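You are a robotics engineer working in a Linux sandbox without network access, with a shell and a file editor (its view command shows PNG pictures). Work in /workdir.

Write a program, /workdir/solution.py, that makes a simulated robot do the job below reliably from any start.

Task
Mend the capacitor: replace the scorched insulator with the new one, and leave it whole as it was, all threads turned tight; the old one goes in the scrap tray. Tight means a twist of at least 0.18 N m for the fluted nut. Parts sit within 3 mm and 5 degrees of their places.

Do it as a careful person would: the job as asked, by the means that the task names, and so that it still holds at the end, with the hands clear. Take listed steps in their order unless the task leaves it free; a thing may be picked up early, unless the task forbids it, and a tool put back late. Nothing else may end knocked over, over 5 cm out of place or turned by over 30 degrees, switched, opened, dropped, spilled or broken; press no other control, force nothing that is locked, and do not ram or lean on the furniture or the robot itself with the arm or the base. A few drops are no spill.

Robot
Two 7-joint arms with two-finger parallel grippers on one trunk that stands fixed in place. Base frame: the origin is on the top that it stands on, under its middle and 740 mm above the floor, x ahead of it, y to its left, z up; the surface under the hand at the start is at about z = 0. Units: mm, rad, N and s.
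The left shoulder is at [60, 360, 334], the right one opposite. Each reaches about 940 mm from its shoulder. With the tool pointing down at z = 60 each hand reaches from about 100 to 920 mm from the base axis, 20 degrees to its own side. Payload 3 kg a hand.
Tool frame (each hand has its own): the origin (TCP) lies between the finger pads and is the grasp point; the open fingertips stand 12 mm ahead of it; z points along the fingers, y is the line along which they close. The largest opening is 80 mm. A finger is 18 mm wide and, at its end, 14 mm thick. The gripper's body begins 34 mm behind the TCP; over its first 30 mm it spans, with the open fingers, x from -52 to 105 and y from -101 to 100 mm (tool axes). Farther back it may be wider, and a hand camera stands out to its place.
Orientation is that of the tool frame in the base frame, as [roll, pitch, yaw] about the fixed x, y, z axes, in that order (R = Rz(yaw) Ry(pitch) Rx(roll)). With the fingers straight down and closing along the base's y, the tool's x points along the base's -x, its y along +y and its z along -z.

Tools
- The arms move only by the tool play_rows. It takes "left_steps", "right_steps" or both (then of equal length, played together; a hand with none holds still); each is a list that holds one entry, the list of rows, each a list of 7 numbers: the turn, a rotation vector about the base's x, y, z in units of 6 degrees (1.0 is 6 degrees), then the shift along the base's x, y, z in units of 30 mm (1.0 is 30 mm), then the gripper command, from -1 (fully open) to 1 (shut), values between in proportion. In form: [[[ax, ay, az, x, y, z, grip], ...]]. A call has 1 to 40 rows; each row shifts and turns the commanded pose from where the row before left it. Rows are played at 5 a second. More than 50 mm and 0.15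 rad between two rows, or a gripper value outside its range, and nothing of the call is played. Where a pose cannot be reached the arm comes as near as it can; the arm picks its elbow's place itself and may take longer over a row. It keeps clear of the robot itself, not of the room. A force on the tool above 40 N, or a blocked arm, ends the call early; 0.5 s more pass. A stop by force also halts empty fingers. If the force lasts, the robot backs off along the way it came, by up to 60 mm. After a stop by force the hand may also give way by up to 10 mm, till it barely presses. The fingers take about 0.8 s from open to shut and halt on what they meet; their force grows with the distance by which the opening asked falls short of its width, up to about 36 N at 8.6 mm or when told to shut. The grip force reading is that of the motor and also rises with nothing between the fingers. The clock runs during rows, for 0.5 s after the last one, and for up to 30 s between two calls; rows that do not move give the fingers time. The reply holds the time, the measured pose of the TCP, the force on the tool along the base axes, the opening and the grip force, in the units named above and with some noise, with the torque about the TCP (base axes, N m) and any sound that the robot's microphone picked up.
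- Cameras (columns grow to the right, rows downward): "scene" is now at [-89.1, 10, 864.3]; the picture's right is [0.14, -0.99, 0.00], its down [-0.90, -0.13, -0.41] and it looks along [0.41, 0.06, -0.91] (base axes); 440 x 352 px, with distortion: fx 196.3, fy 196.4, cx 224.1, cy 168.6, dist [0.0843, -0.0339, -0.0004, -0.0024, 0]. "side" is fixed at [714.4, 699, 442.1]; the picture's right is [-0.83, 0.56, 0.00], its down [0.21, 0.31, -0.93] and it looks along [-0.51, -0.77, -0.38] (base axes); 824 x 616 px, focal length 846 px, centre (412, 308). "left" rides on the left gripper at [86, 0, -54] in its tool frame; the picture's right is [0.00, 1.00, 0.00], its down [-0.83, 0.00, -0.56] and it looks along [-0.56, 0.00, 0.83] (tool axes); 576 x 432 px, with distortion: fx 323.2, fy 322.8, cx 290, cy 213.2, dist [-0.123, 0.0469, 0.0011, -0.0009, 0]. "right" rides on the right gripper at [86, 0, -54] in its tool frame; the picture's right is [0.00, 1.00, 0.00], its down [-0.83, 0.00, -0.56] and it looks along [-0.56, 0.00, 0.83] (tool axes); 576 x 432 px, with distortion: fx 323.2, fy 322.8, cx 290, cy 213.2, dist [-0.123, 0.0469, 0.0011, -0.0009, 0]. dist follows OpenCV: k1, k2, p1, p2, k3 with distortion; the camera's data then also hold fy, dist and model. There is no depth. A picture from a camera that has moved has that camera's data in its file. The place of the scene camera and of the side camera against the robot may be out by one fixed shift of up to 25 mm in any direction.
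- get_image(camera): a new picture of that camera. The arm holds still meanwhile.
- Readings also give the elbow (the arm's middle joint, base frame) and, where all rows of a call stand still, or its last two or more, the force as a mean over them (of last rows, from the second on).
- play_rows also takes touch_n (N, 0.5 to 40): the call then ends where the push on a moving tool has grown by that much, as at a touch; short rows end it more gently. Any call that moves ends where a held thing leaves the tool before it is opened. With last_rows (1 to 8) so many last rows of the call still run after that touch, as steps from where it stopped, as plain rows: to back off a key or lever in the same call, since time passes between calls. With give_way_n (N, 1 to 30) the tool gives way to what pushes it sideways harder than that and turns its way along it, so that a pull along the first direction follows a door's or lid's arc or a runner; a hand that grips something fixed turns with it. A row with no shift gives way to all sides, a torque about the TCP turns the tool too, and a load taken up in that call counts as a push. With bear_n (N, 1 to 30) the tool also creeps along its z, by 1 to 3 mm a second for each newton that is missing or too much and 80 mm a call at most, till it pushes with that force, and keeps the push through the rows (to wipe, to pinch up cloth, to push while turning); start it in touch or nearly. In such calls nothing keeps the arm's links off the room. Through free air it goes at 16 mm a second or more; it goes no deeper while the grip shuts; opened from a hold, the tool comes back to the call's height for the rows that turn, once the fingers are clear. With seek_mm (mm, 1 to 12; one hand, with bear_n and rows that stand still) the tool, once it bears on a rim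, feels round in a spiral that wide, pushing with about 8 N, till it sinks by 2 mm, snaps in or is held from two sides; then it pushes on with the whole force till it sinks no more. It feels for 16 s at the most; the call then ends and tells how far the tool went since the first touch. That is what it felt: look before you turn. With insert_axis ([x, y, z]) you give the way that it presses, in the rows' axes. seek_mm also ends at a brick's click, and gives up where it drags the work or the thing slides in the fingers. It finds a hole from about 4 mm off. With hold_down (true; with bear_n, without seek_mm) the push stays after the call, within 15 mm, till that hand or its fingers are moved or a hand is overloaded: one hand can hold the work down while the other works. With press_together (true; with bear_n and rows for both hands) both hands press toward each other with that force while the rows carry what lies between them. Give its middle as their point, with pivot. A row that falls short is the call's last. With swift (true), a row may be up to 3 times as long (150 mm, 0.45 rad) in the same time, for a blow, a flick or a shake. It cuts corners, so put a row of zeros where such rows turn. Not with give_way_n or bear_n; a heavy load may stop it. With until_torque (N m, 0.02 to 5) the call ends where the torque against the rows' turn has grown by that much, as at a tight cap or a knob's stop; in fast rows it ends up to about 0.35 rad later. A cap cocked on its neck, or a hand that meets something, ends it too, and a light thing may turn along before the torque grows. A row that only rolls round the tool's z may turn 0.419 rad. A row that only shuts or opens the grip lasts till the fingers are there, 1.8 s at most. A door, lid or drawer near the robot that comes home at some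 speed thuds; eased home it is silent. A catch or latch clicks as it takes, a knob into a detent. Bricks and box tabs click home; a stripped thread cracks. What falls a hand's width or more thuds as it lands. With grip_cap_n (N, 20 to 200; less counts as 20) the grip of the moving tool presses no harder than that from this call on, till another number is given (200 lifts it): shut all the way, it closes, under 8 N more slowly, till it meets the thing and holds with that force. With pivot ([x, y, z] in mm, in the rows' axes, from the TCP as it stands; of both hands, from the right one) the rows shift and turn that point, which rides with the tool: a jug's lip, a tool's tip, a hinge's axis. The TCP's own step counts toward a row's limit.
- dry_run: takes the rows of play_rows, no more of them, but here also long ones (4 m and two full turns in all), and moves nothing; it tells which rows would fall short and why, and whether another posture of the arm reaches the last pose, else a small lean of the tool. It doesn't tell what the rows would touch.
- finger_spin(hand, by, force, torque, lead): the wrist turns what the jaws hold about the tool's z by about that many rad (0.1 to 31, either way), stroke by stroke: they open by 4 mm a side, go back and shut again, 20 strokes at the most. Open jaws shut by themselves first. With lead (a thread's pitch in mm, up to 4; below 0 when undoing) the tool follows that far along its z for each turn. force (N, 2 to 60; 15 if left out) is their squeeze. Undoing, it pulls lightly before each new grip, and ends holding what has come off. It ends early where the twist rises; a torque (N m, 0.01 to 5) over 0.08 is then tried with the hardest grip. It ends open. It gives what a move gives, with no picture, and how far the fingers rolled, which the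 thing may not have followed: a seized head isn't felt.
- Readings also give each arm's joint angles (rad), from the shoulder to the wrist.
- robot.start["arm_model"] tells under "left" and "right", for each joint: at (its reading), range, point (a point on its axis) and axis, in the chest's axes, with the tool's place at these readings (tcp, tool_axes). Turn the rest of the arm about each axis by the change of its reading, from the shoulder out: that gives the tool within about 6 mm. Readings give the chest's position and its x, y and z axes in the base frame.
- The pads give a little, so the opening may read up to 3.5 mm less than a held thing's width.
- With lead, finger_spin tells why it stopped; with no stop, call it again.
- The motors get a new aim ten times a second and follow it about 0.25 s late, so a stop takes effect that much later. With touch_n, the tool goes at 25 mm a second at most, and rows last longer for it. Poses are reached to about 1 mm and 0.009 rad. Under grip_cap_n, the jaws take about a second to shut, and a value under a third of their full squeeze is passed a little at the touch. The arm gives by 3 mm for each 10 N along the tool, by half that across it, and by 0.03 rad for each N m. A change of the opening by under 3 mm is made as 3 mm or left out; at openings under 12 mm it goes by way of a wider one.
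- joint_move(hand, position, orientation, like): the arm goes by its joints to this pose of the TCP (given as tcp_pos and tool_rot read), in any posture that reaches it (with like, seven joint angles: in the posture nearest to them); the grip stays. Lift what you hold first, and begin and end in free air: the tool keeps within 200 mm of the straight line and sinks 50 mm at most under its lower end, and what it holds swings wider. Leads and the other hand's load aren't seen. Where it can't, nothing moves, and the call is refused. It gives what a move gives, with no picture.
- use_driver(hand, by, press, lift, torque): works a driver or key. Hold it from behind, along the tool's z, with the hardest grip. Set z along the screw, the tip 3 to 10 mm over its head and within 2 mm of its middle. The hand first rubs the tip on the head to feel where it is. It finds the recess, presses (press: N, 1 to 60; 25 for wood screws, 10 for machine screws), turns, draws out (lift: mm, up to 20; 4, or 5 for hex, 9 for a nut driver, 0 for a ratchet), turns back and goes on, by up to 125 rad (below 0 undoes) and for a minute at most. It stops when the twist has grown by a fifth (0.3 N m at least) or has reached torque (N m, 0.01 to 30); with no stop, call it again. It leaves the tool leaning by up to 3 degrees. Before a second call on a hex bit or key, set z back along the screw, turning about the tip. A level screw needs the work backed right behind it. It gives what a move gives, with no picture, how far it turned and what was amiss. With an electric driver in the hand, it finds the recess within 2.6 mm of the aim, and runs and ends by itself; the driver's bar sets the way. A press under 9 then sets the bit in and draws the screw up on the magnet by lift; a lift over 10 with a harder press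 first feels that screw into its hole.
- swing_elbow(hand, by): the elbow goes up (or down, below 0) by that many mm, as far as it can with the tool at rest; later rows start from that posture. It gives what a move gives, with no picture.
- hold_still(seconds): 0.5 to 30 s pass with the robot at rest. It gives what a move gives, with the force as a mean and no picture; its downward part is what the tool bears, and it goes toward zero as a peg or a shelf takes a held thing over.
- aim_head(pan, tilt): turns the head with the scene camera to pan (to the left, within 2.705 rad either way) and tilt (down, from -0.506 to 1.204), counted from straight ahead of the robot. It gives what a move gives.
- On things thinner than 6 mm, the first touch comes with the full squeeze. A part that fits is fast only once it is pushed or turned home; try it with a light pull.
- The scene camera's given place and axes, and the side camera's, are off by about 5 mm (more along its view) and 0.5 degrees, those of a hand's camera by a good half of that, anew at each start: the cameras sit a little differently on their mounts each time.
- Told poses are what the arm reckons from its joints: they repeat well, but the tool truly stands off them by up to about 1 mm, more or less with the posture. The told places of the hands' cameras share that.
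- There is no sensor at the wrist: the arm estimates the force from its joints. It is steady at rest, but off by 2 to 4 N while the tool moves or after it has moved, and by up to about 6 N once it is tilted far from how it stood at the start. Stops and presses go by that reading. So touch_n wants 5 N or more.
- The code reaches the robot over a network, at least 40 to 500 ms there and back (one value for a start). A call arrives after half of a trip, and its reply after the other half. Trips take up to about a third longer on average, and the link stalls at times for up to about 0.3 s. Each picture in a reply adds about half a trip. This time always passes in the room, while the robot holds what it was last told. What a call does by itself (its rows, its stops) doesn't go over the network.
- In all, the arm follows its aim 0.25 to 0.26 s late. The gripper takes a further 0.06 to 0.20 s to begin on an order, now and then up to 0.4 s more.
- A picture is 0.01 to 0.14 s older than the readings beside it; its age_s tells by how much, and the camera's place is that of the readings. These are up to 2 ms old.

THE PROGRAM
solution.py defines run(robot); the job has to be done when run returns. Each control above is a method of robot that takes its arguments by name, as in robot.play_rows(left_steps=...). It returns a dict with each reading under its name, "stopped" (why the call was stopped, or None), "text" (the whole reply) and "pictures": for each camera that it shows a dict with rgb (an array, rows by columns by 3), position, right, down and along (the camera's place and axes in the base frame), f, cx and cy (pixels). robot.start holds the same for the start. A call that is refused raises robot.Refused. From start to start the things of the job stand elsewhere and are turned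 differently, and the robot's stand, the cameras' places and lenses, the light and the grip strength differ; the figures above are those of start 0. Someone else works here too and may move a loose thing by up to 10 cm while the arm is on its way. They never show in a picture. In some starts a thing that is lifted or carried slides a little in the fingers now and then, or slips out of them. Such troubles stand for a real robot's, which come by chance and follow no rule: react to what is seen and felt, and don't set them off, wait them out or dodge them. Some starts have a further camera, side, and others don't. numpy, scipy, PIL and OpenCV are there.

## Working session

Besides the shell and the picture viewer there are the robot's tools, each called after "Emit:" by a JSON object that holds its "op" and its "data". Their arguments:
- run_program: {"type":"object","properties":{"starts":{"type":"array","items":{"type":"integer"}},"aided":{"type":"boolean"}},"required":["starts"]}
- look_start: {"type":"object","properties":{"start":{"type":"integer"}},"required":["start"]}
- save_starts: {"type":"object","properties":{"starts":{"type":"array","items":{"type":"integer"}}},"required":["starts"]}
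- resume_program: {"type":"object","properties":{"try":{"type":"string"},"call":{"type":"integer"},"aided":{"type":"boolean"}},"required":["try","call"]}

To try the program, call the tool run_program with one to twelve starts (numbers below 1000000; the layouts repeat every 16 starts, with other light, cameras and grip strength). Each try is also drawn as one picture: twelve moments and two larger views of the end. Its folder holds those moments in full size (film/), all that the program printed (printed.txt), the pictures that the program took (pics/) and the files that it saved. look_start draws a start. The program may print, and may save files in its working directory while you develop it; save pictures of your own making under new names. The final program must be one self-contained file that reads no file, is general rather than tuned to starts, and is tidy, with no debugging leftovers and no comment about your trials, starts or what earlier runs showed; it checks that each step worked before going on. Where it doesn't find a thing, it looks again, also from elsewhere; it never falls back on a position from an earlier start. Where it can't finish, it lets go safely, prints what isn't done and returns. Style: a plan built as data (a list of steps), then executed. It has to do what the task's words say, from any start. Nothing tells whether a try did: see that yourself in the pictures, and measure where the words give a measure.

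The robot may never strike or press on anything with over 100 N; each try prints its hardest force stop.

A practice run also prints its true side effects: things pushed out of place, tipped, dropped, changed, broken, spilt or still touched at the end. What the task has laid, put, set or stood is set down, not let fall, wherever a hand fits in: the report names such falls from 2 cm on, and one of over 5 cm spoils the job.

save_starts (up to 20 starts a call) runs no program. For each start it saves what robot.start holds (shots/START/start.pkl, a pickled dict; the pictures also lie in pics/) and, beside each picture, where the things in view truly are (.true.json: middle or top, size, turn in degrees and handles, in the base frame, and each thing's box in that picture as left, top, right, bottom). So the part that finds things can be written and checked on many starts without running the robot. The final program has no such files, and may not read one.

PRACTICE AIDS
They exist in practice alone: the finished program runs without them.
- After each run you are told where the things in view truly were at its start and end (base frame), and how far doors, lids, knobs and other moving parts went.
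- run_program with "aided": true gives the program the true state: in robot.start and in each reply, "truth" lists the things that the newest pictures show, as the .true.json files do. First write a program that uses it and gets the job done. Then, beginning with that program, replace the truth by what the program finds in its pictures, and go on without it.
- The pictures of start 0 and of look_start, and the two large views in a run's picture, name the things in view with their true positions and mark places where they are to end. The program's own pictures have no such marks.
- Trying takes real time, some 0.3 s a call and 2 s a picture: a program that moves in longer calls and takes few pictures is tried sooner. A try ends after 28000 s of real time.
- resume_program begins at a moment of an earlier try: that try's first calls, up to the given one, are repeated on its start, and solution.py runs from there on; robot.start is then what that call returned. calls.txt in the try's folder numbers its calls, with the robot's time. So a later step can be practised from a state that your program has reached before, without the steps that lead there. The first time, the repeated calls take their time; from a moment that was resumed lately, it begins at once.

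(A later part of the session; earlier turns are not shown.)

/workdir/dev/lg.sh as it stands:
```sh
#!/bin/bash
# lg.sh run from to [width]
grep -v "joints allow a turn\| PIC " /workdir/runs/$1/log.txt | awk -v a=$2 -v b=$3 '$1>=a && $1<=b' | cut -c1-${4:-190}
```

```bash
cd /workdir; bash dev/lg.sh 032_start58 340 490 330 | grep -v "recognise\|settle" | head -120
```

```text
 341  478.3   feel(91.76) -> False at [243.0 200.3 92.0 1.585 0.002 0.002] F [0.3, 0.8, 1.9]
 346  483.0   feel(58.01) -> False at [242.9 199.6 57.3 1.585 0.002 0.002] F [0.5, 1.7, 3.1]
 347  484.4   feel(52.01,pace=2) -> False at [243.1 199.5 51.1 1.585 0.002 0.002] F [-0.2, 2.0, 2.5]
 348  486.1  lift_off(scorched insulator)
 348  486.1   take_up(scorched insulator) -> None hold [0.1 -0.0 -3.0 -3.142 0.002 0.000] w 53.5 f 34.1
 349  489.5   feel(106.01,pace=4,force=12) -> False at [242.9 199.7 105.7 1.585 0.002 0.002] F [0.3, -0.4, -2.5]
 350  489.5  check_hold(view) -> True 0.98[0.3 -0.1 -3.2 -3.142 0.003 0.005] hold [0.3 -0.1 -3.2 -3.142 0.003 0.005] TRUE d=[ 0. -0.] dz=-0 dyaw=1 tilt=0
 350  489.5 aim_at(scrap tray,<bound method Handling.tray_places of <<run_path>.Job object at 0x7fc90375b770>>)
 351  489.5  choose(arr(84, 6),arr(84,),bring the scorched insulator to the scrap tray) -> [386.7 -3.9 16.2 1.495 0.003 0.005] cheapest 86
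 352  489.5  choose(arr(4000, 6),arr(4000,),look from) -> [280.7 -14.6 150.0 1.495] cheapest 11
 355  494.4  travel([280.7 -14.6 150.0 1.495]) -> None at [280.1 -14.7 150.4 1.494 0.004 0.006] q [1.25, -0.06, -0.25, 2.69, -0.02, 0.51, -0.48]
 357  494.4  choose(arr(84, 6),arr(84,),bring the scorched insulator to the scrap tray) -> [386.5 1.5 16.2 1.496 0.003 0.005] cheapest 82
 357  494.4 set_down([386.5 1.5 16.2 1.496 0.003 0.005],4.00,gap=7)
 359  497.5  travel([386.5 1.5 46.2 1.496 0.003 0.005]) -> None at [386.6 1.6 62.0 1.494 0.004 0.006] q [1.14, 0.38, -0.26, 2.42, 0.27, 0.38, -0.85]
 360  497.5  check_hold(view) -> True 0.96[0.3 -0.1 -3.1 -3.142 0.004 0.007] hold [0.3 -0.1 -3.1 -3.142 0.004 0.007] TRUE d=[ 0.7 -0.2] dz=0 dyaw=1 tilt=0
 361  500.0  feel(23.23) -> False at [386.7 1.7 23.7 1.494 0.004 0.006] F [0.6, 0.9, 0.8]
 362  502.2  feel(7.23,pace=1.50,force=6.50) -> True at [386.9 1.9 16.3 1.493 -0.000 0.001] F [-0.5, 0.1, 2.5]
 362  502.2  touch_down(16.23) -> 0.07 
 365  505.4  feel(32.25,force=12) -> False at [387.0 1.7 31.9 1.498 0.007 0.004] F [-0.6, 0.5, -1.0]
 367  506.8 choose(arr(4000, 6),arr(4000,),look from) -> [392.6 -20.5 180.0 1.806] cheapest 1
 370  510.5 travel([392.6 -20.5 180.0 1.806]) -> None at [392.5 -21.0 180.1 1.802 0.001 -0.002] q [1.1, 0.03, -0.3, 2.48, 0.01, 0.63, -1.01]
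 372  510.5 ===== put on new insulator real 766 cpu 34
 372  510.5 fetch(new insulator)
 372  510.5  nudge(new insulator)
 372  510.5  approach(new insulator)
 373  510.5   dry: right hand would fall short: row 34 (row 34: the arm would meet the robot's body; short by 17.0 mm and 0.0 rad; no clear posture reaches the last pose from here; it does with the tool turned by [-0.209, 0.157, 0.0] rad about the b
 374  510.5   dry: right hand would fall short: row 34 (row 34: the arm would meet the robot's body; short by 17.0 mm and 0.0 rad; no clear posture reaches the last pose from here; it does with the tool turned by [-0.209, 0.157, 0.0] rad about the b
 375  510.5   dry: right hand would fall short: row 34 (row 34: the arm would meet the robot's body; short by 17.0 mm and 0.0 rad; no clear posture reaches the last pose from here; it does with the tool turned by [-0.209, 0.157, 0.0] rad about the b
 376  510.5   choose(arr(700, 6),arr(700,),grip the new insulator) -> [128.2 -20.8 25.7 1.704] cheapest 61
 379  516.2   travel([128.2 -20.8 120.7 1.704]) -> None at [128.1 -20.5 120.2 1.707 0.003 0.002] q [1.32, -0.12, 0.06, 2.89, 0.02, 0.36, -0.35]
 382  520.7   feel(65.70) -> False at [127.2 -19.7 65.5 1.707 0.003 0.002] F [0.3, 0.7, 2.0]
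 385  523.2   NOTE ["right hand out of reach, approached as far as the arm can: row 4 (row 4: the arm would meet the robot's body; short by 3.0 mm and 0.0 rad)"]
 385  523.2   SETBACK the right arm was stopped: out of reach
 385  523.2 recover()
 386  524.4 fetch(new insulator)
 386  524.4  nudge(new insulator)
 386  524.4  approach(new insulator)
 387  524.4   dry: right hand would fall short: row 34 (row 34: the arm would meet the robot's body; short by 22.0 mm and 0.0 rad; no clear posture reaches the last pose from here; it does with the tool turned by [-0.209, 0.157, 0.0] rad about the b
 388  524.4   dry: right hand would fall short: row 34 (row 34: the arm would meet the robot's body; short by 22.0 mm and 0.0 rad; no clear posture reaches the last pose from here; it does with the tool turned by [-0.209, 0.157, 0.0] rad about the b
 389  524.4   dry: right hand would fall short: row 34 (row 34: the arm would meet the robot's body; short by 22.0 mm and 0.0 rad; no clear posture reaches the last pose from here; it does with the tool turned by [-0.209, 0.157, 0.0] rad about the b
 390  524.4   dry: right hand would fall short: row 34 (row 34: the arm would meet the robot's body; short by 21.0 mm and 0.0 rad; no clear posture reaches the last pose from here; it does with the tool turned by [-0.209, 0.157, 0.0] rad about the b
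 391  524.4   choose(arr(700, 6),arr(700,),grip the new insulator) -> [130.4 -44.7 25.7 1.709] cheapest 62
 394  528.0   travel([130.4 -44.7 120.7 1.709]) -> None at [130.5 -45.2 120.5 1.714 -0.003 -0.002] q [1.36, -0.18, -0.01, 2.97, -0.0, 0.35, -0.36]
 397  532.5   feel(65.70) -> False at [130.2 -43.9 65.7 1.714 -0.003 -0.002] F [0.0, -0.3, 2.3]
 400  535.6   feel(31.70) -> False at [130.0 -43.5 31.2 1.714 -0.003 -0.002] F [-0.2, 0.5, 1.8]
 401  537.0   feel(25.70,pace=2) -> False at [130.2 -43.6 25.8 1.714 -0.003 -0.002] F [-0.5, 0.0, 0.7]
 402  538.7  lift_off(new insulator)
 402  538.7   take_up(new insulator) -> None hold [34.6 -0.0 -3.9 -3.142 -0.003 -0.000] w 53.5 f 33.9
 402  538.7   INJECTED DROP new insulator at [130.0, -43.8, 29.3] w 53.5
 404  543.8   SETBACK the new insulator slipped out of the fingers
 404  543.8 recover()
 405  544.7  feel(32.05,force=12) -> False at [130.1 -43.7 31.9 1.714 -0.003 -0.001] F [-0.1, 0.4, -1.4]
 406  546.1  track_down(new insulator)
 407  546.1   choose(arr(4000, 6),arr(4000,),look from) -> [137.2 -52.9 220.0 1.844] cheapest 1
 409  548.7   travel([137.2 -52.9 220.0 1.844]) -> None at [137.2 -52.8 220.2 1.838 -0.003 -0.001] q [1.38, -0.56, -0.07, 2.93, -0.05, 0.77, -0.48]
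 410  548.7   LOST TRUTH new insulator [([125.0, -9.0, 25.0], -82.0, 0)]
 411  548.7   choose(arr(4000, 6),arr(4000,),look from) -> [156.4 22.8 220.0 3.944] cheapest 4
 414  555.4   JOINT_MOVE {} [] [156.0, 23.2, 219.8] 65.5 [1.335, -0.283, -0.012, 2.705, -0.003, 0.716, -2.615]
 414  555.4   travel([156.4 22.8 220.0 3.944]) -> None at [156.0 23.2 219.8 3.943 0.003 -0.004] q [1.34, -0.28, -0.01, 2.7, -0.0, 0.72, -2.62]
 415  555.4   LOST TRUTH new insulator [([125.0, -9.0, 25.0], -82.0, 0)]
 416  555.4   choose(arr(4000, 6),arr(4000,),look from) -> [114.4 8.7 220.0 -0.256] cheapest 55
 419  565.2   JOINT_MOVE {} [] [114.7, 8.6, 219.9] 65.5 [1.318, -0.354, 0.113, 2.766, 0.059, 0.733, 1.634]
 419  565.2   travel([114.4 8.7 220.0 -0.256]) -> None at [114.7 8.6 219.9 -0.254 -0.000 -0.004] q [1.32, -0.35, 0.11, 2.77, 0.06, 0.73, 1.63]
 420  565.2   LOST TRUTH new insulator [([125.0, -9.0, 25.0], -82.0, 0)]
 420  565.2   fallen_pose(new insulator,(view,view,view)) -> [125.6 -9.5 22.2 -1.431] 0.88[125.6 -9.5 22.2 -1.431 0.002 -0.004] 0.55[194.3 204.0 27.9 -1.576 -0.023 1.522]
 420  565.2   note_if_mounted(new insulator) -> None mounted False fell True TRUE d=[ 0.6 -0.5] dz=-0 dyaw=-0 tilt=0
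 420  565.2 fetch(new insulator)
 420  565.2  nudge(new insulator)
 420  565.2  approach(new insulator)
 421  565.2   dry: right hand would fall short: row 34 (row 34: the arm would meet the robot's body; short by 24.0 mm and 0.0 rad; no clear posture reaches the last pose from here; it does with the tool turned by [-0.209, 0.157, 0.0] rad about the b
 422  565.2   dry: right hand would fall short: row 34 (row 34: the arm would meet the robot's body; short by 24.0 mm and 0.0 rad; no clear posture reaches the last pose from here; it does with the tool turned by [-0.209, 0.157, 0.0] rad about the b
 423  565.2   dry: right hand would fall short: row 34 (row 34: the arm would meet the robot's body; short by 24.0 mm and 0.0 rad; no clear posture reaches the last pose from here; it does with the tool turned by [-0.209, 0.157, 0.0] rad about the b
 424  565.2   dry: right hand would fall short: row 34 (row 34: the arm would meet the robot's body; short by 25.0 mm and 0.0 rad; no clear posture reaches the last pose from here; it does with the tool turned by [-0.035, 0.262, 0.0] rad about the b
 425  565.2   choose(arr(700, 6),arr(700,),grip the new insulator) -> [129.0 -34.2 33.7 1.710] cheapest 26
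 428  574.9   travel([129.0 -34.2 128.7 1.710]) -> None at [129.1 -34.3 128.2 1.713 0.002 0.002] q [1.56, -0.19, -0.23, 2.94, -0.11, 0.39, -0.28]
 431  579.5   feel(73.70) -> False at [129.8 -35.1 73.4 1.711 0.002 0.002] F [-0.6, 0.3, 0.8]
 435  583.4   feel(39.70) -> False at [129.1 -33.4 39.0 1.711 0.002 0.002] F [-1.2, 1.2, 1.4]
 436  584.8   feel(33.70,pace=2) -> False at [129.0 -33.4 33.4 1.711 0.002 0.002] F [0.4, 1.5, 2.1]
 437  586.8  feel(24.70,pace=1.50,force=6.50) -> False at [129.3 -33.4 23.6 1.711 0.002 0.002] F [-0.5, 0.9, 2.6]
 437  586.8  touch_down(33.70) -> -10.10 
 439  589.5  lift_off(new insulator)
 439  589.5   take_up(new insulator) -> None hold [24.5 0.0 -1.7 -3.142 0.002 0.000] w 53.5 f 34.1
 440  591.4   feel(49.40,pace=4,force=12) -> False at [128.7 -34.0 48.7 1.713 0.002 0.002] F [-0.9, 0.6, -0.8]
 441  591.4  check_hold(view) -> True 0.97[24.7 -0.1 -1.7 -3.139 0.001 0.001] hold [24.7 -0.1 -1.7 -3.139 0.001 0.001] TRUE d=[-0.7  0.4] dz=0 dyaw=0 tilt=0
 441  591.4 lower_onto_studs(new insulator)
 441  591.4  aim_at(capacitor,<bound method Handling.seat_places of <<run_path>.Job object at 0x7fc90375b770>>)
 442  591.4   choose(arr(7, 6),[inf inf inf 0.000 inf inf inf],bring the new insulator to the capacitor) -> [241.5 175.9 50.1 1.577 0.001 0.001] cheapest 0
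 443  591.4   choose(arr(4000, 6),arr(4000,),look from) -> [136.6 174.9 150.0 1.577] cheapest 10
 446  596.5   SETBACK the right arm fell short of its goal
 446  596.5 recover()
 446  596.5 fetch(new insulator)
 447  596.5  check_hold(view) -> True 0.90[24.3 0.2 -1.6 -3.126 0.005 0.002] hold [24.3 0.2 -1.6 -3.126 0.005 0.002] TRUE d=[ 0.7 -0. ] dz=-0 dyaw=-0 tilt=1
 447  596.5 lower_onto_studs(new insulator)
 447  596.5  aim_at(capacitor,<bound method Handling.seat_places of <<run_path>.Job object at 0x7fc90375b770>>)
 448  596.5   choose(arr(7, 6),[inf inf inf 0.000 inf inf inf],bring the new insulator to the capacitor) -> [241.5 176.2 50.2 1.564 0.005 0.002] cheapest 0
 449  596.5   choose(arr(4000, 6),arr(4000,),look from) -> [136.3 176.3 150.0 1.564] cheapest 1
 451  598.6   SETBACK the right arm was stopped: stopped in row 2 (right hand): the force on the tool passed its limit at 46 N (the readings are from after the stop); the commanded pose is now the measured one
 451  598.6 recover()
 451  598.6 fetch(new insulator)
 452  598.6  check_hold(view) -> True 0.94[19.2 0.3 -2.6 -3.113 -0.024 0.007] 0.34[23.3 0.4 -2.7 -3.114 -0.024 0.001] hold [19.2 0.3 -2.6 -3.113 -0.024 0.007] TRUE d=[0.2 0. ] dz=1 dyaw=0 tilt=2
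 452  598.6 lower_onto_studs(new insulator)
 452  598.6  aim_at(capacitor,<bound method Handling.seat_places of <<run_path>.Job object at 0x7fc90375b770>>)
 453  598.6   choose(arr(7, 6),[inf inf inf 0.000 inf inf inf],bring the new insulator to the capacitor) -> [241.5 181.3 50.6 1.551 -0.024 0.008] cheapest 0
 454  598.6   choose(arr(4000, 6),arr(4000,),look from) -> [136.0 177.6 150.0 1.551] cheapest 1
 456  602.8   SETBACK the right arm fell short of its goal
 456  602.8 recover()
 456  602.8 fetch(new insulator)
 457  602.8  check_hold(view) -> True 0.92[19.1 0.3 -2.6 -3.113 -0.025 0.009] hold [19.1 0.3 -2.6 -3.113 -0.025 0.009] TRUE d=[ 0.7 -0.3] dz=0 dyaw=0 tilt=2
 457  602.8 lower_onto_studs(new insulator)
 457  602.8  aim_at(capacitor,<bound method Handling.seat_places of <<run_path>.Job object at 0x7fc90375b770>>)
 458  602.8   choose(arr(7, 6),[inf inf inf 0.000 inf inf inf],bring the new insulator to the capacitor) -> [241.5 181.4 50.6 1.551 -0.025 0.010] cheapest 0
 459  602.8   choose(arr(4000, 6),arr(4000,),look from) -> [136.0 177.6 150.0 1.551] cheapest 0
 461  604.9   SETBACK the right arm was stopped: stopped in row 2 (right hand): the force on the tool passed its limit at 43 N (the readings are from after the stop); the commanded pose is now the measured one
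 461  604.9 recover()
 461  604.9 fetch(new insulator)
 462  604.9  check_hold(view) -> True 0.92[18.4 0.5 -2.6 -3.104 -0.019 0.014] hold [18.4 0.5 -2.6 -3.104 -0.019 0.014] TRUE d=[ 0.6 -0.2] dz=0 dyaw=1 tilt=2
 462  604.9 lower_onto_studs(new insulator)
 462  604.9  aim_at(capacitor,<bound method Handling.seat_places of <<run_path>.Job object at 0x7fc90375b770>>)
 463  604.9   choose(arr(7, 6),[inf inf inf 0.000 inf inf inf],bring the new insulator to the capacitor) -> [241.4 182.1 50.7 1.541 -0.018 0.014] cheapest 0
 464  604.9   choose(arr(4000, 6),arr(4000,),look from) -> [135.8 178.6 150.0 1.541] cheapest 1
```

```bash
cd /workdir; cat src/a_vision.py | head -260
```

```text
import copy
import math
import re
from dataclasses import dataclass, replace
from functools import partial
from itertools import islice

import cv2
import numpy as np
from scipy.spatial.transform import Rotation

# ---------------------------------------------------------------- poses and frames
# Lengths are mm, angles rad. A pose is (x, y, z, yaw, pitch, roll), and its frame a 4 x 4 matrix.
# The "hand frame" is the tool frame turned so that z points up and the hand camera looks along +x.

UP, TURN = np.eye(6)[2:4]
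LEVEL = np.array([1, 1, 1, 1, 0, 0])
FLIP = np.diag([-1.0, 1.0, -1.0, 1.0])


def pose_at(x=0.0, y=0.0, z=0.0, yaw=0.0, pitch=0.0, roll=0.0):
    """A pose, or an array of poses."""
    return np.stack(np.broadcast_arrays(x, y, z, yaw, pitch, roll), -1).astype(float)


def at_height(pose, z):
    return pose + (z - pose[2]) * UP


def frame(poses):
    x, y, z, *angles = np.moveaxis(poses, -1, 0)
    (cy, cp, cr), (sy, sp, sr), nil = np.cos(angles), np.sin(angles), 0 * x
    return np.moveaxis(np.array([[cy * cp, cy * sp * sr - sy * cr, cy * sp * cr + sy * sr, x],
                                 [sy * cp, sy * sp * sr + cy * cr, sy * sp * cr - cy * sr, y],
                                 [-sp, cp * sr, cp * cr, z], [nil, nil, nil, nil + 1]]), (0, 1), (-2, -1))


def pose_from(m, near_yaw=0.0):
    """The pose of a frame, with the yaw wound as near to near_yaw as whole turns allow."""
    yaw = near_yaw + wrap(np.arctan2(m[..., 1, 0], m[..., 0, 0]) - near_yaw)
    return pose_at(*np.moveaxis(m[..., :3, 3], -1, 0), yaw,
                   -np.arcsin(m[..., 2, 0]), np.arctan2(m[..., 2, 1], m[..., 2, 2]))


def compose(poses, offsets):
    """What lies at the offsets in the frames of the poses."""
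    return pose_from(frame(poses) @ frame(offsets), poses[..., 3] + offsets[..., 3])


def relative(pose, others):
    """The offsets at which the other poses lie in the frame of the pose."""
    return pose_from(inverse(frame(pose)) @ frame(others), others[..., 3] - pose[3])


def apply(m, points):
    return np.asarray(points, float) @ m[:3, :3].T + m[:3, 3]


def spread_out(poses, points):
    """For each of the poses, where points (xy or xyz) lie that are given in its frame."""
    m, n = frame(poses), points.shape[1]
    return points @ m[..., :n, :n].swapaxes(-1, -2) + m[..., None, :n, 3]


def inverse(m):
    return np.linalg.inv(m)


def distance(a, b):
    """How far apart two points or poses are, as seen from above."""
    return np.linalg.norm(a[..., :2] - b[..., :2], axis=-1)


def mismatch(a, b):
    """How much two poses differ, with 0.01 rad counting as a millimetre."""
    return np.linalg.norm((a - b) * [1, 1, 1, 100, 100, 100], axis=-1)


def lattice(*axes):
    return np.stack(np.meshgrid(*axes, indexing="ij"), -1).reshape(-1, len(axes)).astype(float)


def ticks(low, high, step):
    return np.linspace(low, high, math.ceil((high - low) / step) + 1)


def heading(angle):
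    return np.array([np.cos(angle), np.sin(angle)])


def wrap(angle, period=2 * math.pi):
    return (angle + period / 2) % period - period / 2


def hand_frame(reading, side):
    return frame(pose_at(*reading[side + "_tcp_pos"], *reading[side + "_tool_rot"][::-1])) @ FLIP


def camera_frame(picture):
    m = np.eye(4)
    m[:3] = np.column_stack([picture[key] for key in ("right", "down", "along", "position")])
    m[:3, :3] = Rotation.from_matrix(m[:3, :3]).as_matrix()
    return m


# ---------------------------------------------------------------- solids

def line(a, b, step=3.0):
    """Points along a straight edge, with its direction at each."""
    a, b = np.array(a, float), np.array(b, float)
    length = np.linalg.norm(b - a)
    n = int(np.clip(length / step, 2, 60))
    return np.hstack([a + np.outer((np.arange(n) + 0.5) / n, b - a), np.tile((b - a) / length, (n, 1))])


def arc(x, y, z, radius, middle=0.0, half=math.pi):
    """Points along a level arc, with its direction at each."""
    n = max(3, int(half * max(radius, 8) / 1.2))
    a = middle + half * (2 * (np.arange(n) + 0.5) / n - 1)
    c, s = np.cos(a), np.sin(a)
    return np.column_stack([x + radius * c, y + radius * s, np.full(n, z), -s, c, np.zeros(n)])


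def crossing(start, step, low, high):
    """The stretch of t over which start + t * step lies between low and high."""
    step = np.where(np.abs(step) < 1e-9, 1e-9, step)
    a, b = (low - start) / step, (high - start) / step
    return np.minimum(a, b), np.maximum(a, b)


@dataclass(frozen=True)
class Box:
    length: float
    width: float
    bottom: float
    top: float
    x: float = 0.0
    y: float = 0.0
    bevel: float = 0.0

    def edges(self, eye):
        if eye[2] < self.bottom:
            return replace(self, bottom=-self.top, top=-self.bottom).edges(eye * [1, 1, -1]) * np.tile([1, 1, -1], 2)
        corners = np.array([[1, -1], [1, 1], [-1, 1], [-1, -1]]) * [self.length / 2, self.width / 2] + [self.x, self.y]
        found = []
        for k, (a, b) in enumerate(zip(corners, np.roll(corners, -1, 0))):
            out = heading(k * math.pi / 2)
            slant = (eye[:2] - a) @ out / max(eye[2] - self.top, 1.0)
            levels = [(self.bevel, self.top) if slant < -1 else (0.0, self.top - self.bevel)]
            if slant * (self.top - self.bottom) > 0.012 * np.linalg.norm(eye - [*(a + b) / 2, self.top]):
                levels.append((0.0, self.bottom + self.bevel))
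            found += [line([*a - inset * out, z], [*b - inset * out, z]) for inset, z in levels]
        return np.vstack(found)

    def hides(self, points, eye):
        half = np.array([self.length, self.width]) / 2 + 1.0
        low, high = [*([self.x, self.y] - half), self.bottom], [*([self.x, self.y] + half), self.top]
        near, far = crossing(points, eye - points, np.array(low), np.array(high))
        return np.maximum(near.max(1), 1e-3) < np.minimum(far.min(1), 1.0)

    def heights(self, xy, margin):
        inside = (np.abs(xy - [self.x, self.y]) < np.array([self.length, self.width]) / 2 + margin).all(-1)
        return np.where(inside, self.top, -np.inf)


class Tub(Box):
    """A box with thin walls that is open at the top."""

    def heights(self, xy, margin):
        return np.where(np.isfinite(super().heights(xy, -3 - margin)), TRAY_FLOOR, super().heights(xy, margin))


@dataclass(frozen=True)
class Peg:
    radius: float
    bottom: float
    top: float
    x: float = 0.0
    y: float = 0.0
    bevel: float = 0.0

    def edges(self, eye):
        away = np.array([self.x, self.y]) - eye[:2]
        middle, top = math.atan2(away[1], away[0]), self.top - self.bevel
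        if np.linalg.norm(away) * (top - self.bottom) < 0.01 * eye[2] ** 2 or np.linalg.norm(away) < 1.5 * self.radius:
            return arc(self.x, self.y, top, self.radius)
        half = math.acos(self.radius / np.linalg.norm(away))
        found = [arc(self.x, self.y, top, self.radius, middle, math.pi - half),
                 arc(self.x, self.y, self.bottom, self.radius, middle + math.pi, half)]
        for side in (-half, half):
            foot = np.array([self.x, self.y]) - self.radius * heading(middle + side)
            found.append(line([*foot, self.bottom], [*foot, top], 1.2))
        return np.vstack(found)

    def hides(self, points, eye):
        step = eye - points
        near, far = crossing(points[:, 2], step[:, 2], self.bottom, self.top)
        near, far = np.maximum(near, 1e-3), np.minimum(far, 1.0)
        offset = points[:, :2] - [self.x, self.y]
        t = np.clip(-(offset * step[:, :2]).sum(1) / ((step[:, :2] ** 2).sum(1) + 1e-9), near, far)
        return (near < far) & (np.linalg.norm(offset + t[:, None] * step[:, :2], axis=1) < self.radius + 1.0)

    def heights(self, xy, margin):
        return np.where(np.linalg.norm(xy - [self.x, self.y], axis=-1) < self.radius + margin, self.top, -np.inf)


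@dataclass(frozen=True)
class Ring:
    """The rim of a hole, or a round mark."""
    radius: float
    top: float
    x: float = 0.0
    y: float = 0.0

    def edges(self, eye):
        return arc(self.x, self.y, self.top, self.radius)

    def hides(self, points, eye):
        return np.zeros(len(points), bool)


@dataclass(frozen=True)
class Easel:
    """A sheet that leans back from y = foot, on a stand that reaches as far behind the origin."""
    length: float
    foot: float
    slope: float
    top: float

    def edges(self, eye):
        x, back = self.length / 2, self.foot + (self.top - 4) / self.slope
        corners = [(-x, self.foot, 4), (x, self.foot, 4), (x, back, self.top), (-x, back, self.top)]
        return np.vstack([line(a, b) for a, b in zip(corners, corners[1:] + corners[:1])])

    def hides(self, points, eye):
        start, end = (self.slope * (p[..., 1] - self.foot) - p[..., 2] for p in (points, eye))
        met = points + (start / (start - end + 1e-9))[:, None] * (eye - points)
        return (start * end < 0) & (np.abs(met[:, 0]) < self.length / 2 + 5) & (met[:, 2] < self.top)

    def heights(self, xy, margin):
        inside = (np.abs(xy) < np.array([self.length / 2, -self.foot]) + margin).all(-1)
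        return np.where(inside, np.clip(self.slope * (xy[..., 1] + margin - self.foot), 10, self.top), -np.inf)


def bodies(solids):
    return [solid for solid in solids if not isinstance(solid, Ring)]


def fingers(opening):
    """The two fingers in the hand frame."""
    pads = [Box(20, 17, -13, 14, 0, side * (opening / 2 + 8)) for side in (-1, 1)]
    return pads + [Box(24, 45, 10, 50, 0, side * (opening / 2 + 27)) for side in (-1, 1)]


# ---------------------------------------------------------------- pictures

class View:
    """One picture of a hand camera, with the pose of the hand and what stands in its way."""

    def __init__(self, picture, hand, mount, screens):
```

```bash
cd /workdir; bash dev/lg.sh 032_start58 464 490 330 | grep -v "recognise\|settle" | tail -22; ls runs/032_start58/pics | tail -20; ls runs/032_start58/film; sed -n '440,470p' runs/032_start58/calls.txt | cut -c1-200
```

```text
 466  607.1   SETBACK the right arm fell short of its goal
 466  607.1 recover()
 466  607.1 fetch(new insulator)
 467  607.1  check_hold(view) -> True 0.95[18.3 0.5 -2.7 -3.104 -0.028 0.015] hold [18.3 0.5 -2.7 -3.104 -0.028 0.015] TRUE d=[0.3 0.5] dz=0 dyaw=-0 tilt=3
 467  607.1 lower_onto_studs(new insulator)
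 467  607.1  aim_at(capacitor,<bound method Handling.seat_places of <<run_path>.Job object at 0x7fc90375b770>>)
 468  607.1   choose(arr(7, 6),[inf inf inf 0.000 inf inf inf],bring the new insulator to the capacitor) -> [241.5 182.1 50.7 1.542 -0.027 0.016] cheapest 0
 469  607.1   choose(arr(4000, 6),arr(4000,),look from) -> [135.8 178.6 150.0 1.542] cheapest 0
 471  609.2   SETBACK the right arm was stopped: stopped in row 2 (right hand): the force on the tool passed its limit at 45 N (the readings are from after the stop); the commanded pose is now the measured one
 471  609.2 recover()
 471  609.2 lay_aside(new insulator)
 472  609.2  choose(arr(1500, 6),arr(1500,),lay the new insulator aside) -> [512.5 -170.4 12.9 1.572 -0.027 0.016] cheapest 67
 472  609.2  set_down([512.5 -170.4 12.9 1.572 -0.027 0.016],0.00)
 474  614.9   travel([512.5 -170.4 42.9 1.572 -0.027 0.016]) -> None at [511.9 -167.2 58.2 1.563 -0.022 0.009] q [0.83, 0.41, -0.37, 2.39, 0.46, 0.39, -1.5]
 475  614.9   check_hold(view) -> True 0.92[16.8 0.5 -2.8 -3.100 -0.031 0.018] hold [16.8 0.5 -2.8 -3.100 -0.031 0.018] TRUE d=[ 0.5 -0.3] dz=0 dyaw=1 tilt=1
 476  617.4   feel(19.88) -> False at [512.4 -167.9 20.0 1.563 -0.022 0.011] F [-0.4, 1.6, 1.0]
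 477  619.6   feel(3.88,pace=1.50,force=6.50) -> True at [511.5 -167.2 12.5 1.563 -0.023 0.004] F [-1.1, 0.7, 1.8]
 477  619.6   touch_down(12.88) -> -0.38 
 480  623.0   feel(32.99,force=12) -> False at [511.5 -164.6 33.1 1.561 -0.026 0.011] F [-0.8, 2.0, -1.2]
 485  630.5 JOINT_MOVE {} ['stops so far: 3, the hardest at 46 N'] [511.4, -167.3, 329.8] 67.9 [0.44, -0.166, -0.037, 2.265, -0.003, 1.04, -1.164]
 485  630.5 travel([511.5 -167.2 330.0 1.572]) -> None at [511.4 -167.3 329.8 1.571 -0.003 0.001] q [0.44, -0.17, -0.04, 2.26, -0.0, 1.04, -1.16]
 485  630.5 END real 885
468_right.json
468_right.png
477_right.json
477_right.png
480_right.json
480_right.png
489_right.json
489_right.png
496_right.json
496_right.png
501_right.json
501_right.png
506_right.json
506_right.png
511_right.json
511_right.png
516_right.json
516_right.png
524_right.json
524_right.png
00_0s.png
01_32s.png
02_69s.png
03_94s.png
04_120s.png
05_157s.png
06_209s.png
07_262s.png
08_327s.png
09_407s.png
10_533s.png
11_631s.png
440 584.8 s play_rows
441 586.8 s play_rows
442 587.8 s play_rows
443 589.5 s play_rows
444 591.4 s play_rows
445 591.5 s get_image
446 592.0 s dry_run
447 592.4 s dry_run
448 592.5 s dry_run
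449 593.7 s play_rows
450 596.5 s play_rows
451 596.7 s get_image
452 597.2 s dry_run
453 597.5 s dry_run
454 597.6 s dry_run
455 598.6 s play_rows
456 598.7 s get_image
457 601.1 s dry_run
458 601.4 s dry_run
459 601.6 s dry_run
460 602.8 s play_rows
461 602.9 s get_image
462 603.4 s dry_run
463 603.7 s dry_run
464 603.9 s dry_run
465 604.9 s play_rows
466 605.0 s get_image
467 605.5 s dry_run
468 605.8 s dry_run
469 605.9 s dry_run
470 607.1 s play_rows
```

```bash
cd /workdir; sed -n 260,575p src/a_vision.py
```

```text
    def __init__(self, picture, hand, mount, screens):
        self.hand, self.mount, self.screens = hand, mount, screens
        self.from_base = inverse(hand @ mount)
        self.focal = np.array([picture["f"], picture.get("fy", picture["f"])])
        self.centre = np.array([picture["cx"], picture["cy"]])
        self.dist = np.resize(np.append(picture.get("dist", []), np.zeros(5)), 5)
        self.image = cv2.GaussianBlur(picture["rgb"].astype(np.float32), (0, 0), 0.7)
        self.log = np.log(cv2.GaussianBlur(self.image, (0, 0), 1.0) + 10)
        self.size = np.array(self.image.shape[1::-1])

    def screened_by(self, screens):
        """The same view with more screens: pairs of a frame (in the hand frame) and solids."""
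        view = copy.copy(self)
        view.screens = self.screens + screens
        return view

    def project(self, points):
        """Pixels of points that are given in the camera's frame, and which of them are in the picture."""
        x, y = (points[..., k] / np.maximum(points[..., 2], 1.0) for k in (0, 1))
        k1, k2, p1, p2, k3 = self.dist
        r2 = np.minimum(x * x + y * y, 2.5)
        gain = 1 + r2 * (k1 + r2 * (k2 + r2 * k3))
        pixels = np.stack([x * gain + 2 * p1 * x * y + p2 * (r2 + 2 * x * x),
                           y * gain + 2 * p2 * x * y + p1 * (r2 + 2 * y * y)], -1) * self.focal + self.centre
        return pixels, (points[..., 2] > 1) & (r2 < 2.5) & ((pixels > 3) & (pixels < self.size - 4)).all(-1)

    def screened(self, points):
        """Which points (camera frame) the screens hide."""
        hidden = np.zeros(len(points), bool)
        for pose, solids in self.screens:
            m = inverse(pose) @ self.mount
            local = np.asfortranarray(apply(m, points))
            for solid in solids:
                hidden |= solid.hides(local, m[:3, 3])
        return hidden

    def colours(self, points):
        """The log colours at those of the points (camera frame) that are to be seen."""
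        pixels, seen = self.project(points)
        column, row = np.rint(pixels[seen & ~self.screened(points)]).astype(int).T
        return self.log[row, column]

    def outline(self, solids, to_camera):
        """The visible edge points of the solids: places, pixels and normals in the picture."""
        eye = inverse(to_camera)[:3, 3]
        found = []
        for solid in solids:
            edges = solid.edges(eye)
            for other in solids:
                if other is not solid:
                    edges = edges[~other.hides(edges[:, :3], eye)]
            found.append(edges)
        edges = np.vstack(found)
        points = apply(to_camera, edges[:, :3])
        pixels, inside = self.project(points)
        along = self.project(apply(to_camera, edges[:, :3] + 0.5 * edges[:, 3:]))[0] - pixels
        along /= np.linalg.norm(along, axis=1, keepdims=True) + 1e-9
        keep = inside & ~self.screened(points)
        return edges[keep, :3], pixels[keep], (along[:, ::-1] * [1, -1])[keep]

    def steepness(self, pixels, normals, offsets):
        """How fast the colour changes across each edge point, at the given offsets along its normal."""
        if not len(pixels):
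            return np.zeros((0, len(offsets)))
        change = 0
        for sideways in (-1.5, 0, 1.5):
            at = (pixels + sideways * normals[:, ::-1] * [1, -1])[:, None] + offsets[:, None] * normals[:, None]
            ahead, behind = (cv2.remap(self.image, (at + d * normals[:, None]).astype(np.float32), None,
                                       cv2.INTER_CUBIC, borderMode=cv2.BORDER_REPLICATE) for d in (0.5, -0.5))
            change = change + (ahead - behind) / 3
        return np.linalg.norm(change, axis=2)

    def nearest_edges(self, pixels, normals, span):
        """For each point the offset of the likeliest edge within span pixels, and a weight for it."""
        offsets = np.arange(-span - 0.5, span + 0.75, 0.5)
        steep = self.steepness(pixels, normals, offsets)
        left, mid, right = steep[:, :-2], steep[:, 1:-1], steep[:, 2:]
        clear = np.clip((mid - 1.5) / 6, 0, 1) * ((mid >= left) & (mid > right))
        best = (clear * np.minimum(mid, 25) ** 0.7 * np.exp(-(offsets[1:-1] / span) ** 2)).argmax(1)
        left, mid, right, clear = (a[np.arange(len(best)), best] for a in (left, mid, right, clear))
        return offsets[1 + best] + 0.25 * (right - left) / np.maximum(2 * mid - left - right, 1e-6) * (clear > 0), clear


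def fit(views, solids, to_camera, start, spread, spans=(6, 3, 2, 2)):
    """Fit the edges of the solids to the pictures.

    to_camera(x, view) is their frame for the parameters x, which begin at start and are known to about spread;
    the first two are level shifts. Returns the support, from 0 to 1, and the parameters. The support is the share
    of the visible edges that the pictures bear out, with lengthwise and crosswise edges counting alike.
    """
    steps = np.diag(spread)[np.flatnonzero(spread)]
    moved = np.zeros(len(steps))
    for span in spans:
        x, matches, weights, slack = start + moved @ steps, [], [], []
        for view in views:
            m = to_camera(x, view)
            points, pixels, normals = view.outline(solids, m)
            offsets, clear = view.nearest_edges(pixels, normals, span)
            matches.append((view, points, pixels + offsets[:, None] * normals, normals))
            weights.append(clear)
            slack.append(np.clip(0.6 * view.focal[0] / apply(m, points)[:, 2], 1.0, 1.8))
        weights = np.concatenate(weights)
        if len(weights) < 12:
            return 0.0, x

        def misses(values):
            return np.concatenate([((view.project(apply(to_camera(values, view), points))[0] - seen) * normals).sum(1)
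                                   for view, points, seen, normals in matches])

        miss = misses(x)
        slopes = np.column_stack([(misses(x + 0.01 * step) - miss) * 100 for step in steps])
        change = np.zeros(len(steps))
        for scale in (span / 2, span / 3, span / 4, span / 4):
            weighted = slopes.T * weights / (1 + ((miss + slopes @ change) / scale) ** 2)
            change = -np.linalg.solve(weighted @ slopes + np.eye(len(steps)), weighted @ miss + moved)
        moved += change
    x = start + moved @ steps
    shifts = slopes[:, :2] / (np.linalg.norm(slopes[:, :2], axis=1, keepdims=True) + 1e-9)
    borne = shifts[(np.abs(misses(x)) < np.concatenate(slack)) & (weights > 0.2)]
    return math.sqrt(max(np.linalg.det(borne.T @ borne), 0) / np.linalg.det(shifts.T @ shifts + np.eye(2))), x


def best_fits(views, solids, to_camera, starts, spread):
    """The fits from the most promising of the starts, the best first."""
    if len(starts) > 5:
        starts = sorted(starts, key=lambda start: -fit(views, solids, to_camera, start, spread, (6,))[0])[:5]
    return sorted((fit(views, solids, to_camera, start, spread) for start in starts), key=lambda found: -found[0])


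def on_table(pose, view):
    return view.from_base @ frame(pose)


def in_hand(pose, view):
    return inverse(view.mount) @ frame(pose)


def level_map(view, values, xs, ys, z):
    """A picture's values laid onto the level z; NaN where that place isn't seen."""
    grid = np.stack([*np.meshgrid(xs, ys, indexing="ij"), np.full((len(xs), len(ys)), z)], -1)
    points = apply(view.from_base, grid.reshape(-1, 3))
    pixels, seen = view.project(points)
    seen[seen] = ~view.screened(points[seen])
    laid = cv2.remap(values, pixels.reshape(len(xs), len(ys), 2).astype(np.float32), None, cv2.INTER_LINEAR)
    laid[~seen.reshape(len(xs), len(ys))] = np.nan
    return laid


def search(views, kind, centre, reach, yaws, grain):
    """The poses around centre, the best first, at which an outline stands out in the kind's tint."""
    cell = grain / 2
    steps = int(reach / grain)
    border = int((np.hypot(*kind.border[:, :2].T).max() + grain) / cell) + 2
    xs, ys = centre[:2, None] + cell * np.arange(-2 * steps - border, 2 * steps + border + 1)
    places = np.stack(np.meshgrid(xs[border:-border:2], ys[border:-border:2], indexing="ij"), -1)
    maps = {z: np.array([level_map(view, view.log @ np.float32(kind.tint), xs, ys, centre[2] + z) for view in views])
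            for z in np.unique(kind.border[:, 4:])}
    to_eyes = np.float32([inverse(view.from_base)[:2, 3] - places for view in views])

    def at(z, offset):
        i, j = border + np.round(offset / cell).astype(int)
        return maps[z][:, i:i + 4 * steps + 1:2, j:j + 4 * steps + 1:2]

    scores = []
    for yaw in yaws:
        turn = frame(yaw * TURN)[:2, :2]
        total = seen = 0
        for x, y, nx, ny, facing_z, averted_z in kind.border:
            point, out = turn @ [x, y], turn @ [nx, ny]
            contrast = at(averted_z, point - grain * out) - at(averted_z, point + grain * out)
            if facing_z != averted_z:
                contrast = np.where(to_eyes @ np.float32(out) > point @ out,
                                    at(facing_z, point - grain * out) - at(facing_z, point + grain * out), contrast)
            total = total + np.nansum(np.clip(contrast, -1, 1), 0)
            seen = seen + np.isfinite(contrast).sum(0)
        scores.append(total / (seen + 0.3 * len(kind.border)))
    scores = np.array(scores)
    best_yaw, scores = scores.argmax(0), scores.max(0)
    while scores.max() > 0.15:
        index = np.unravel_index(scores.argmax(), scores.shape)
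        yield pose_at(*places[index], centre[2], yaws[best_yaw[index]])
        scores[distance(places, places[index]) < 4 * grain] = 0


def bare_table(views, xs, ys, sure_places):
    """Where the pictures show bare table: smooth, of the table's hue, and joined to the sure places."""
    bare = np.zeros((len(xs), len(ys)), bool)
    sure = tuple(np.abs(axis[:, None] - sure_places[:, k]).argmin(0) for k, axis in enumerate((xs, ys)))
    for view in views:
        grey = view.log.mean(2)
        rough = np.hypot(cv2.Sobel(grey, cv2.CV_32F, 1, 0), cv2.Sobel(grey, cv2.CV_32F, 0, 1)) / 8
        layers = np.dstack([cv2.dilate(rough, np.ones((3, 3))), cv2.blur(view.log - grey[..., None], (5, 5))])
        laid = level_map(view, layers, xs, ys, 0.0)
        if np.isfinite(laid[sure][:, 0]).sum() < 10:
            continue
        hue = np.nanmedian(laid[sure], 0)[1:]
        smooth = (laid[..., 0] < 0.03) & (np.linalg.norm(laid[..., 1:] - hue, axis=2) < 0.08)
        smooth = cv2.morphologyEx(smooth.astype(np.uint8), cv2.MORPH_OPEN, np.ones((3, 3)))
        labels = cv2.connectedComponents(smooth, connectivity=4)[1]
        votes = np.bincount(labels[sure], minlength=labels.max() + 1)
        bare |= (labels > 0) & (votes[labels] >= 3)
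    return bare


# ---------------------------------------------------------------- the things of the job
# Each has its origin under its middle and x along its length.

@dataclass(frozen=True)
class Grip:
    width: float        # between the shut jaws
    height: float       # of the TCP over the thing's underside
    opening: float      # of the jaws on the way there
    play: float = 0.0   # how far from the middle the jaws may take it; 0 if they take it by a round part
    spare: float = 0.0  # how much deeper they go where it overhangs what it lies on


@dataclass(frozen=True, eq=False)
class Kind:
    length: float
    width: float
    height: float
    solids: tuple
    border: np.ndarray       # outline points: x, y, outward normal, height if that side is seen, height if not
    tint: tuple              # weights of log red, green, blue under which that outline stands out by about 1
    hue: tuple               # log of red and of blue over green, just inside that outline
    grip: Grip = None
    sure: float = 0.55       # the support from which a fit is believed
    grain: float = 6.0       # step of the search for it
    period: float = math.pi  # the turn after which it looks the same; 0 if round


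def oblong_border(length, width, bottom, top):
    sides = [(length * t, s * width / 2, 0, s, bottom, top) for t in np.linspace(-0.44, 0.44, 8) for s in (-1, 1)]
    ends = [(s * length / 2, width * t, s, 0, bottom, top) for t in np.linspace(-0.3, 0.3, 5) for s in (-1, 1)]
    return np.array(sides + ends, float)


def round_border(radius, bottom, top):
    return np.array([(*radius * heading(a), *heading(a), bottom, top) for a in np.arange(16) * math.pi / 8])


def easel_border(easel):
    foot = [(x, easel.foot, 0, -1, 4, 4) for x in np.linspace(-0.45, 0.45, 12) * easel.length]
    sides = [(s * easel.length / 2, easel.foot + z / easel.slope, s, 0, z + 4, z + 4)
             for z in (20, 50, 80, 120, 160, 200) for s in (-1, 1)]
    return np.array(foot + sides, float)


def holes(radius, top):
    return tuple(Ring(radius, top, x) for x in STUDS)


STUDS = (-50.0, 50.0)
STUD_TOP = 92.0
THREAD_LENGTH = 7.0
PITCH = 1.25
REST_HEIGHT = 22.0
TRAY_FLOOR = 4.0
BASE_TOP = 14.0
EASEL = Easel(420, -96, 1.73, 264)

CHASSIS = Kind(220, 110, STUD_TOP,
               (Box(220, 110, 0, BASE_TOP, bevel=2), Box(140, 40, 42, 48, bevel=0.5),
                *(Ring(3.3, 16.5, x, y) for x in (-95, 95) for y in (-40, 40)),
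                *(Peg(4, 48, STUD_TOP, x, bevel=1.2) for x in STUDS)),
               oblong_border(220, 110, 2, 12), (-2.5, 0, 2.5), (-0.36, 0.28))
CAPACITOR_GRIPS = (Grip(28, 72.8, 40, 15), Grip(14, 83.5, 30))   # by the bridge, by the post
NEW_INSULATOR = Kind(176, 54, 5, (Box(176, 54, 0, 5), *holes(5, 5)), oblong_border(176, 54, 5, 5),
                     (1, 1, 1), (-0.04, 0.01), Grip(54, 11.7, 78, 60, spare=8))
OLD_INSULATOR = replace(NEW_INSULATOR, tint=(1, 2.5, -2), hue=(0.06, -0.19))
TERMINAL_PLATE = Kind(140, 40, 38, (Box(140, 40, 0, 6, bevel=0.5), Peg(7, 6, 38, bevel=1), *holes(5, 6)),
                      round_border(7, 8, 37), (1, 1, -2), (0.2, -0.75), Grip(14, 20, 30), grain=4)
BRIDGE = Kind(132, 28, 10, (Box(132, 28, 0, 10, bevel=0.3), Ring(8, 10), *holes(5, 10)),
              oblong_border(132, 28, 0, 10), (2.5, -1, -2), (0.24, -0.12), Grip(28, 13.8, 40, 45))
NUT = Kind(26, 26, 14, (Peg(12.15, 3, 14, bevel=0.3), Ring(4.2, 14)), round_border(12.2, 3, 14),
           (-0.7, -0.7, -0.7), (-0.05, 0.04), Grip(24.5, 14, 38), grain=4, period=0)
TRAY = Kind(240, 110, 35, (Tub(238, 108, 0, 35, bevel=1),), oblong_border(240, 110, 0, 35),
            (1.4, -0.7, -0.7), (1.0, 0.1), sure=0.5)
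LEAFLET = Kind(420, 193, 265, (EASEL,), easel_border(EASEL), (1.6, 1, 0.4), (-0.02, -0.03),
               grain=9, period=2 * math.pi)


def has_hue(views, kind, pose):
    """Whether enough is to be seen of a thing at this pose, and of its kind's hue, however washed out by glare."""
    rim = np.column_stack([kind.border[:, :2] - 4 * kind.border[:, 2:4], kind.border[:, 5]])
    colours = [view.colours(apply(on_table(pose, view), rim)) for view in views]
    if max(map(len, colours)) < 0.4 * len(rim):
        return False
    red, green, blue = np.median(np.vstack(colours), 0)
    shades = np.outer(np.linspace(0.4, 1.3, 10), kind.hue)
    return np.linalg.norm([red - green, blue - green] - shades, axis=1).min() < 0.11


def leeway(kind, doubt):
    """How far a fit may move a thing of this kind from where it begins."""
    if not kind.period:
        return pose_at(kind.grain, kind.grain, 0.05 * doubt ** 2)
    return pose_at(kind.grain, kind.grain, doubt, 1.6 * kind.grain / kind.length)


def likely_poses(views, kind, middle, reach, allowed):
    """Allowed level poses, at the height of middle and within reach of it, at which the views suggest such a thing."""
    is_round = np.ptp(np.hypot(*kind.border[:, :2].T)) < 1
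    notch = 1.6 * kind.grain / kind.length
    turns = np.arange(-kind.period / 2, kind.period / 2, notch) if kind.period else np.zeros(1)
    coarse, fine = (np.zeros(1), np.zeros(1)) if is_round else (turns, notch * np.linspace(-1, 1, 7))
    rough = islice(filter(allowed, search(views, kind, middle, reach, middle[3] + coarse, kind.grain)), 25)
    poses = (next(search(views, kind, pose, 1.7 * kind.grain, pose[3] + fine, kind.grain / 2.5), pose)
             for pose in rough)
    return [pose + turn * TURN for pose in islice((pose for pose in poses if has_hue(views, kind, pose)), 5)
            for turn in (turns[::2] if is_round else [0])]
```

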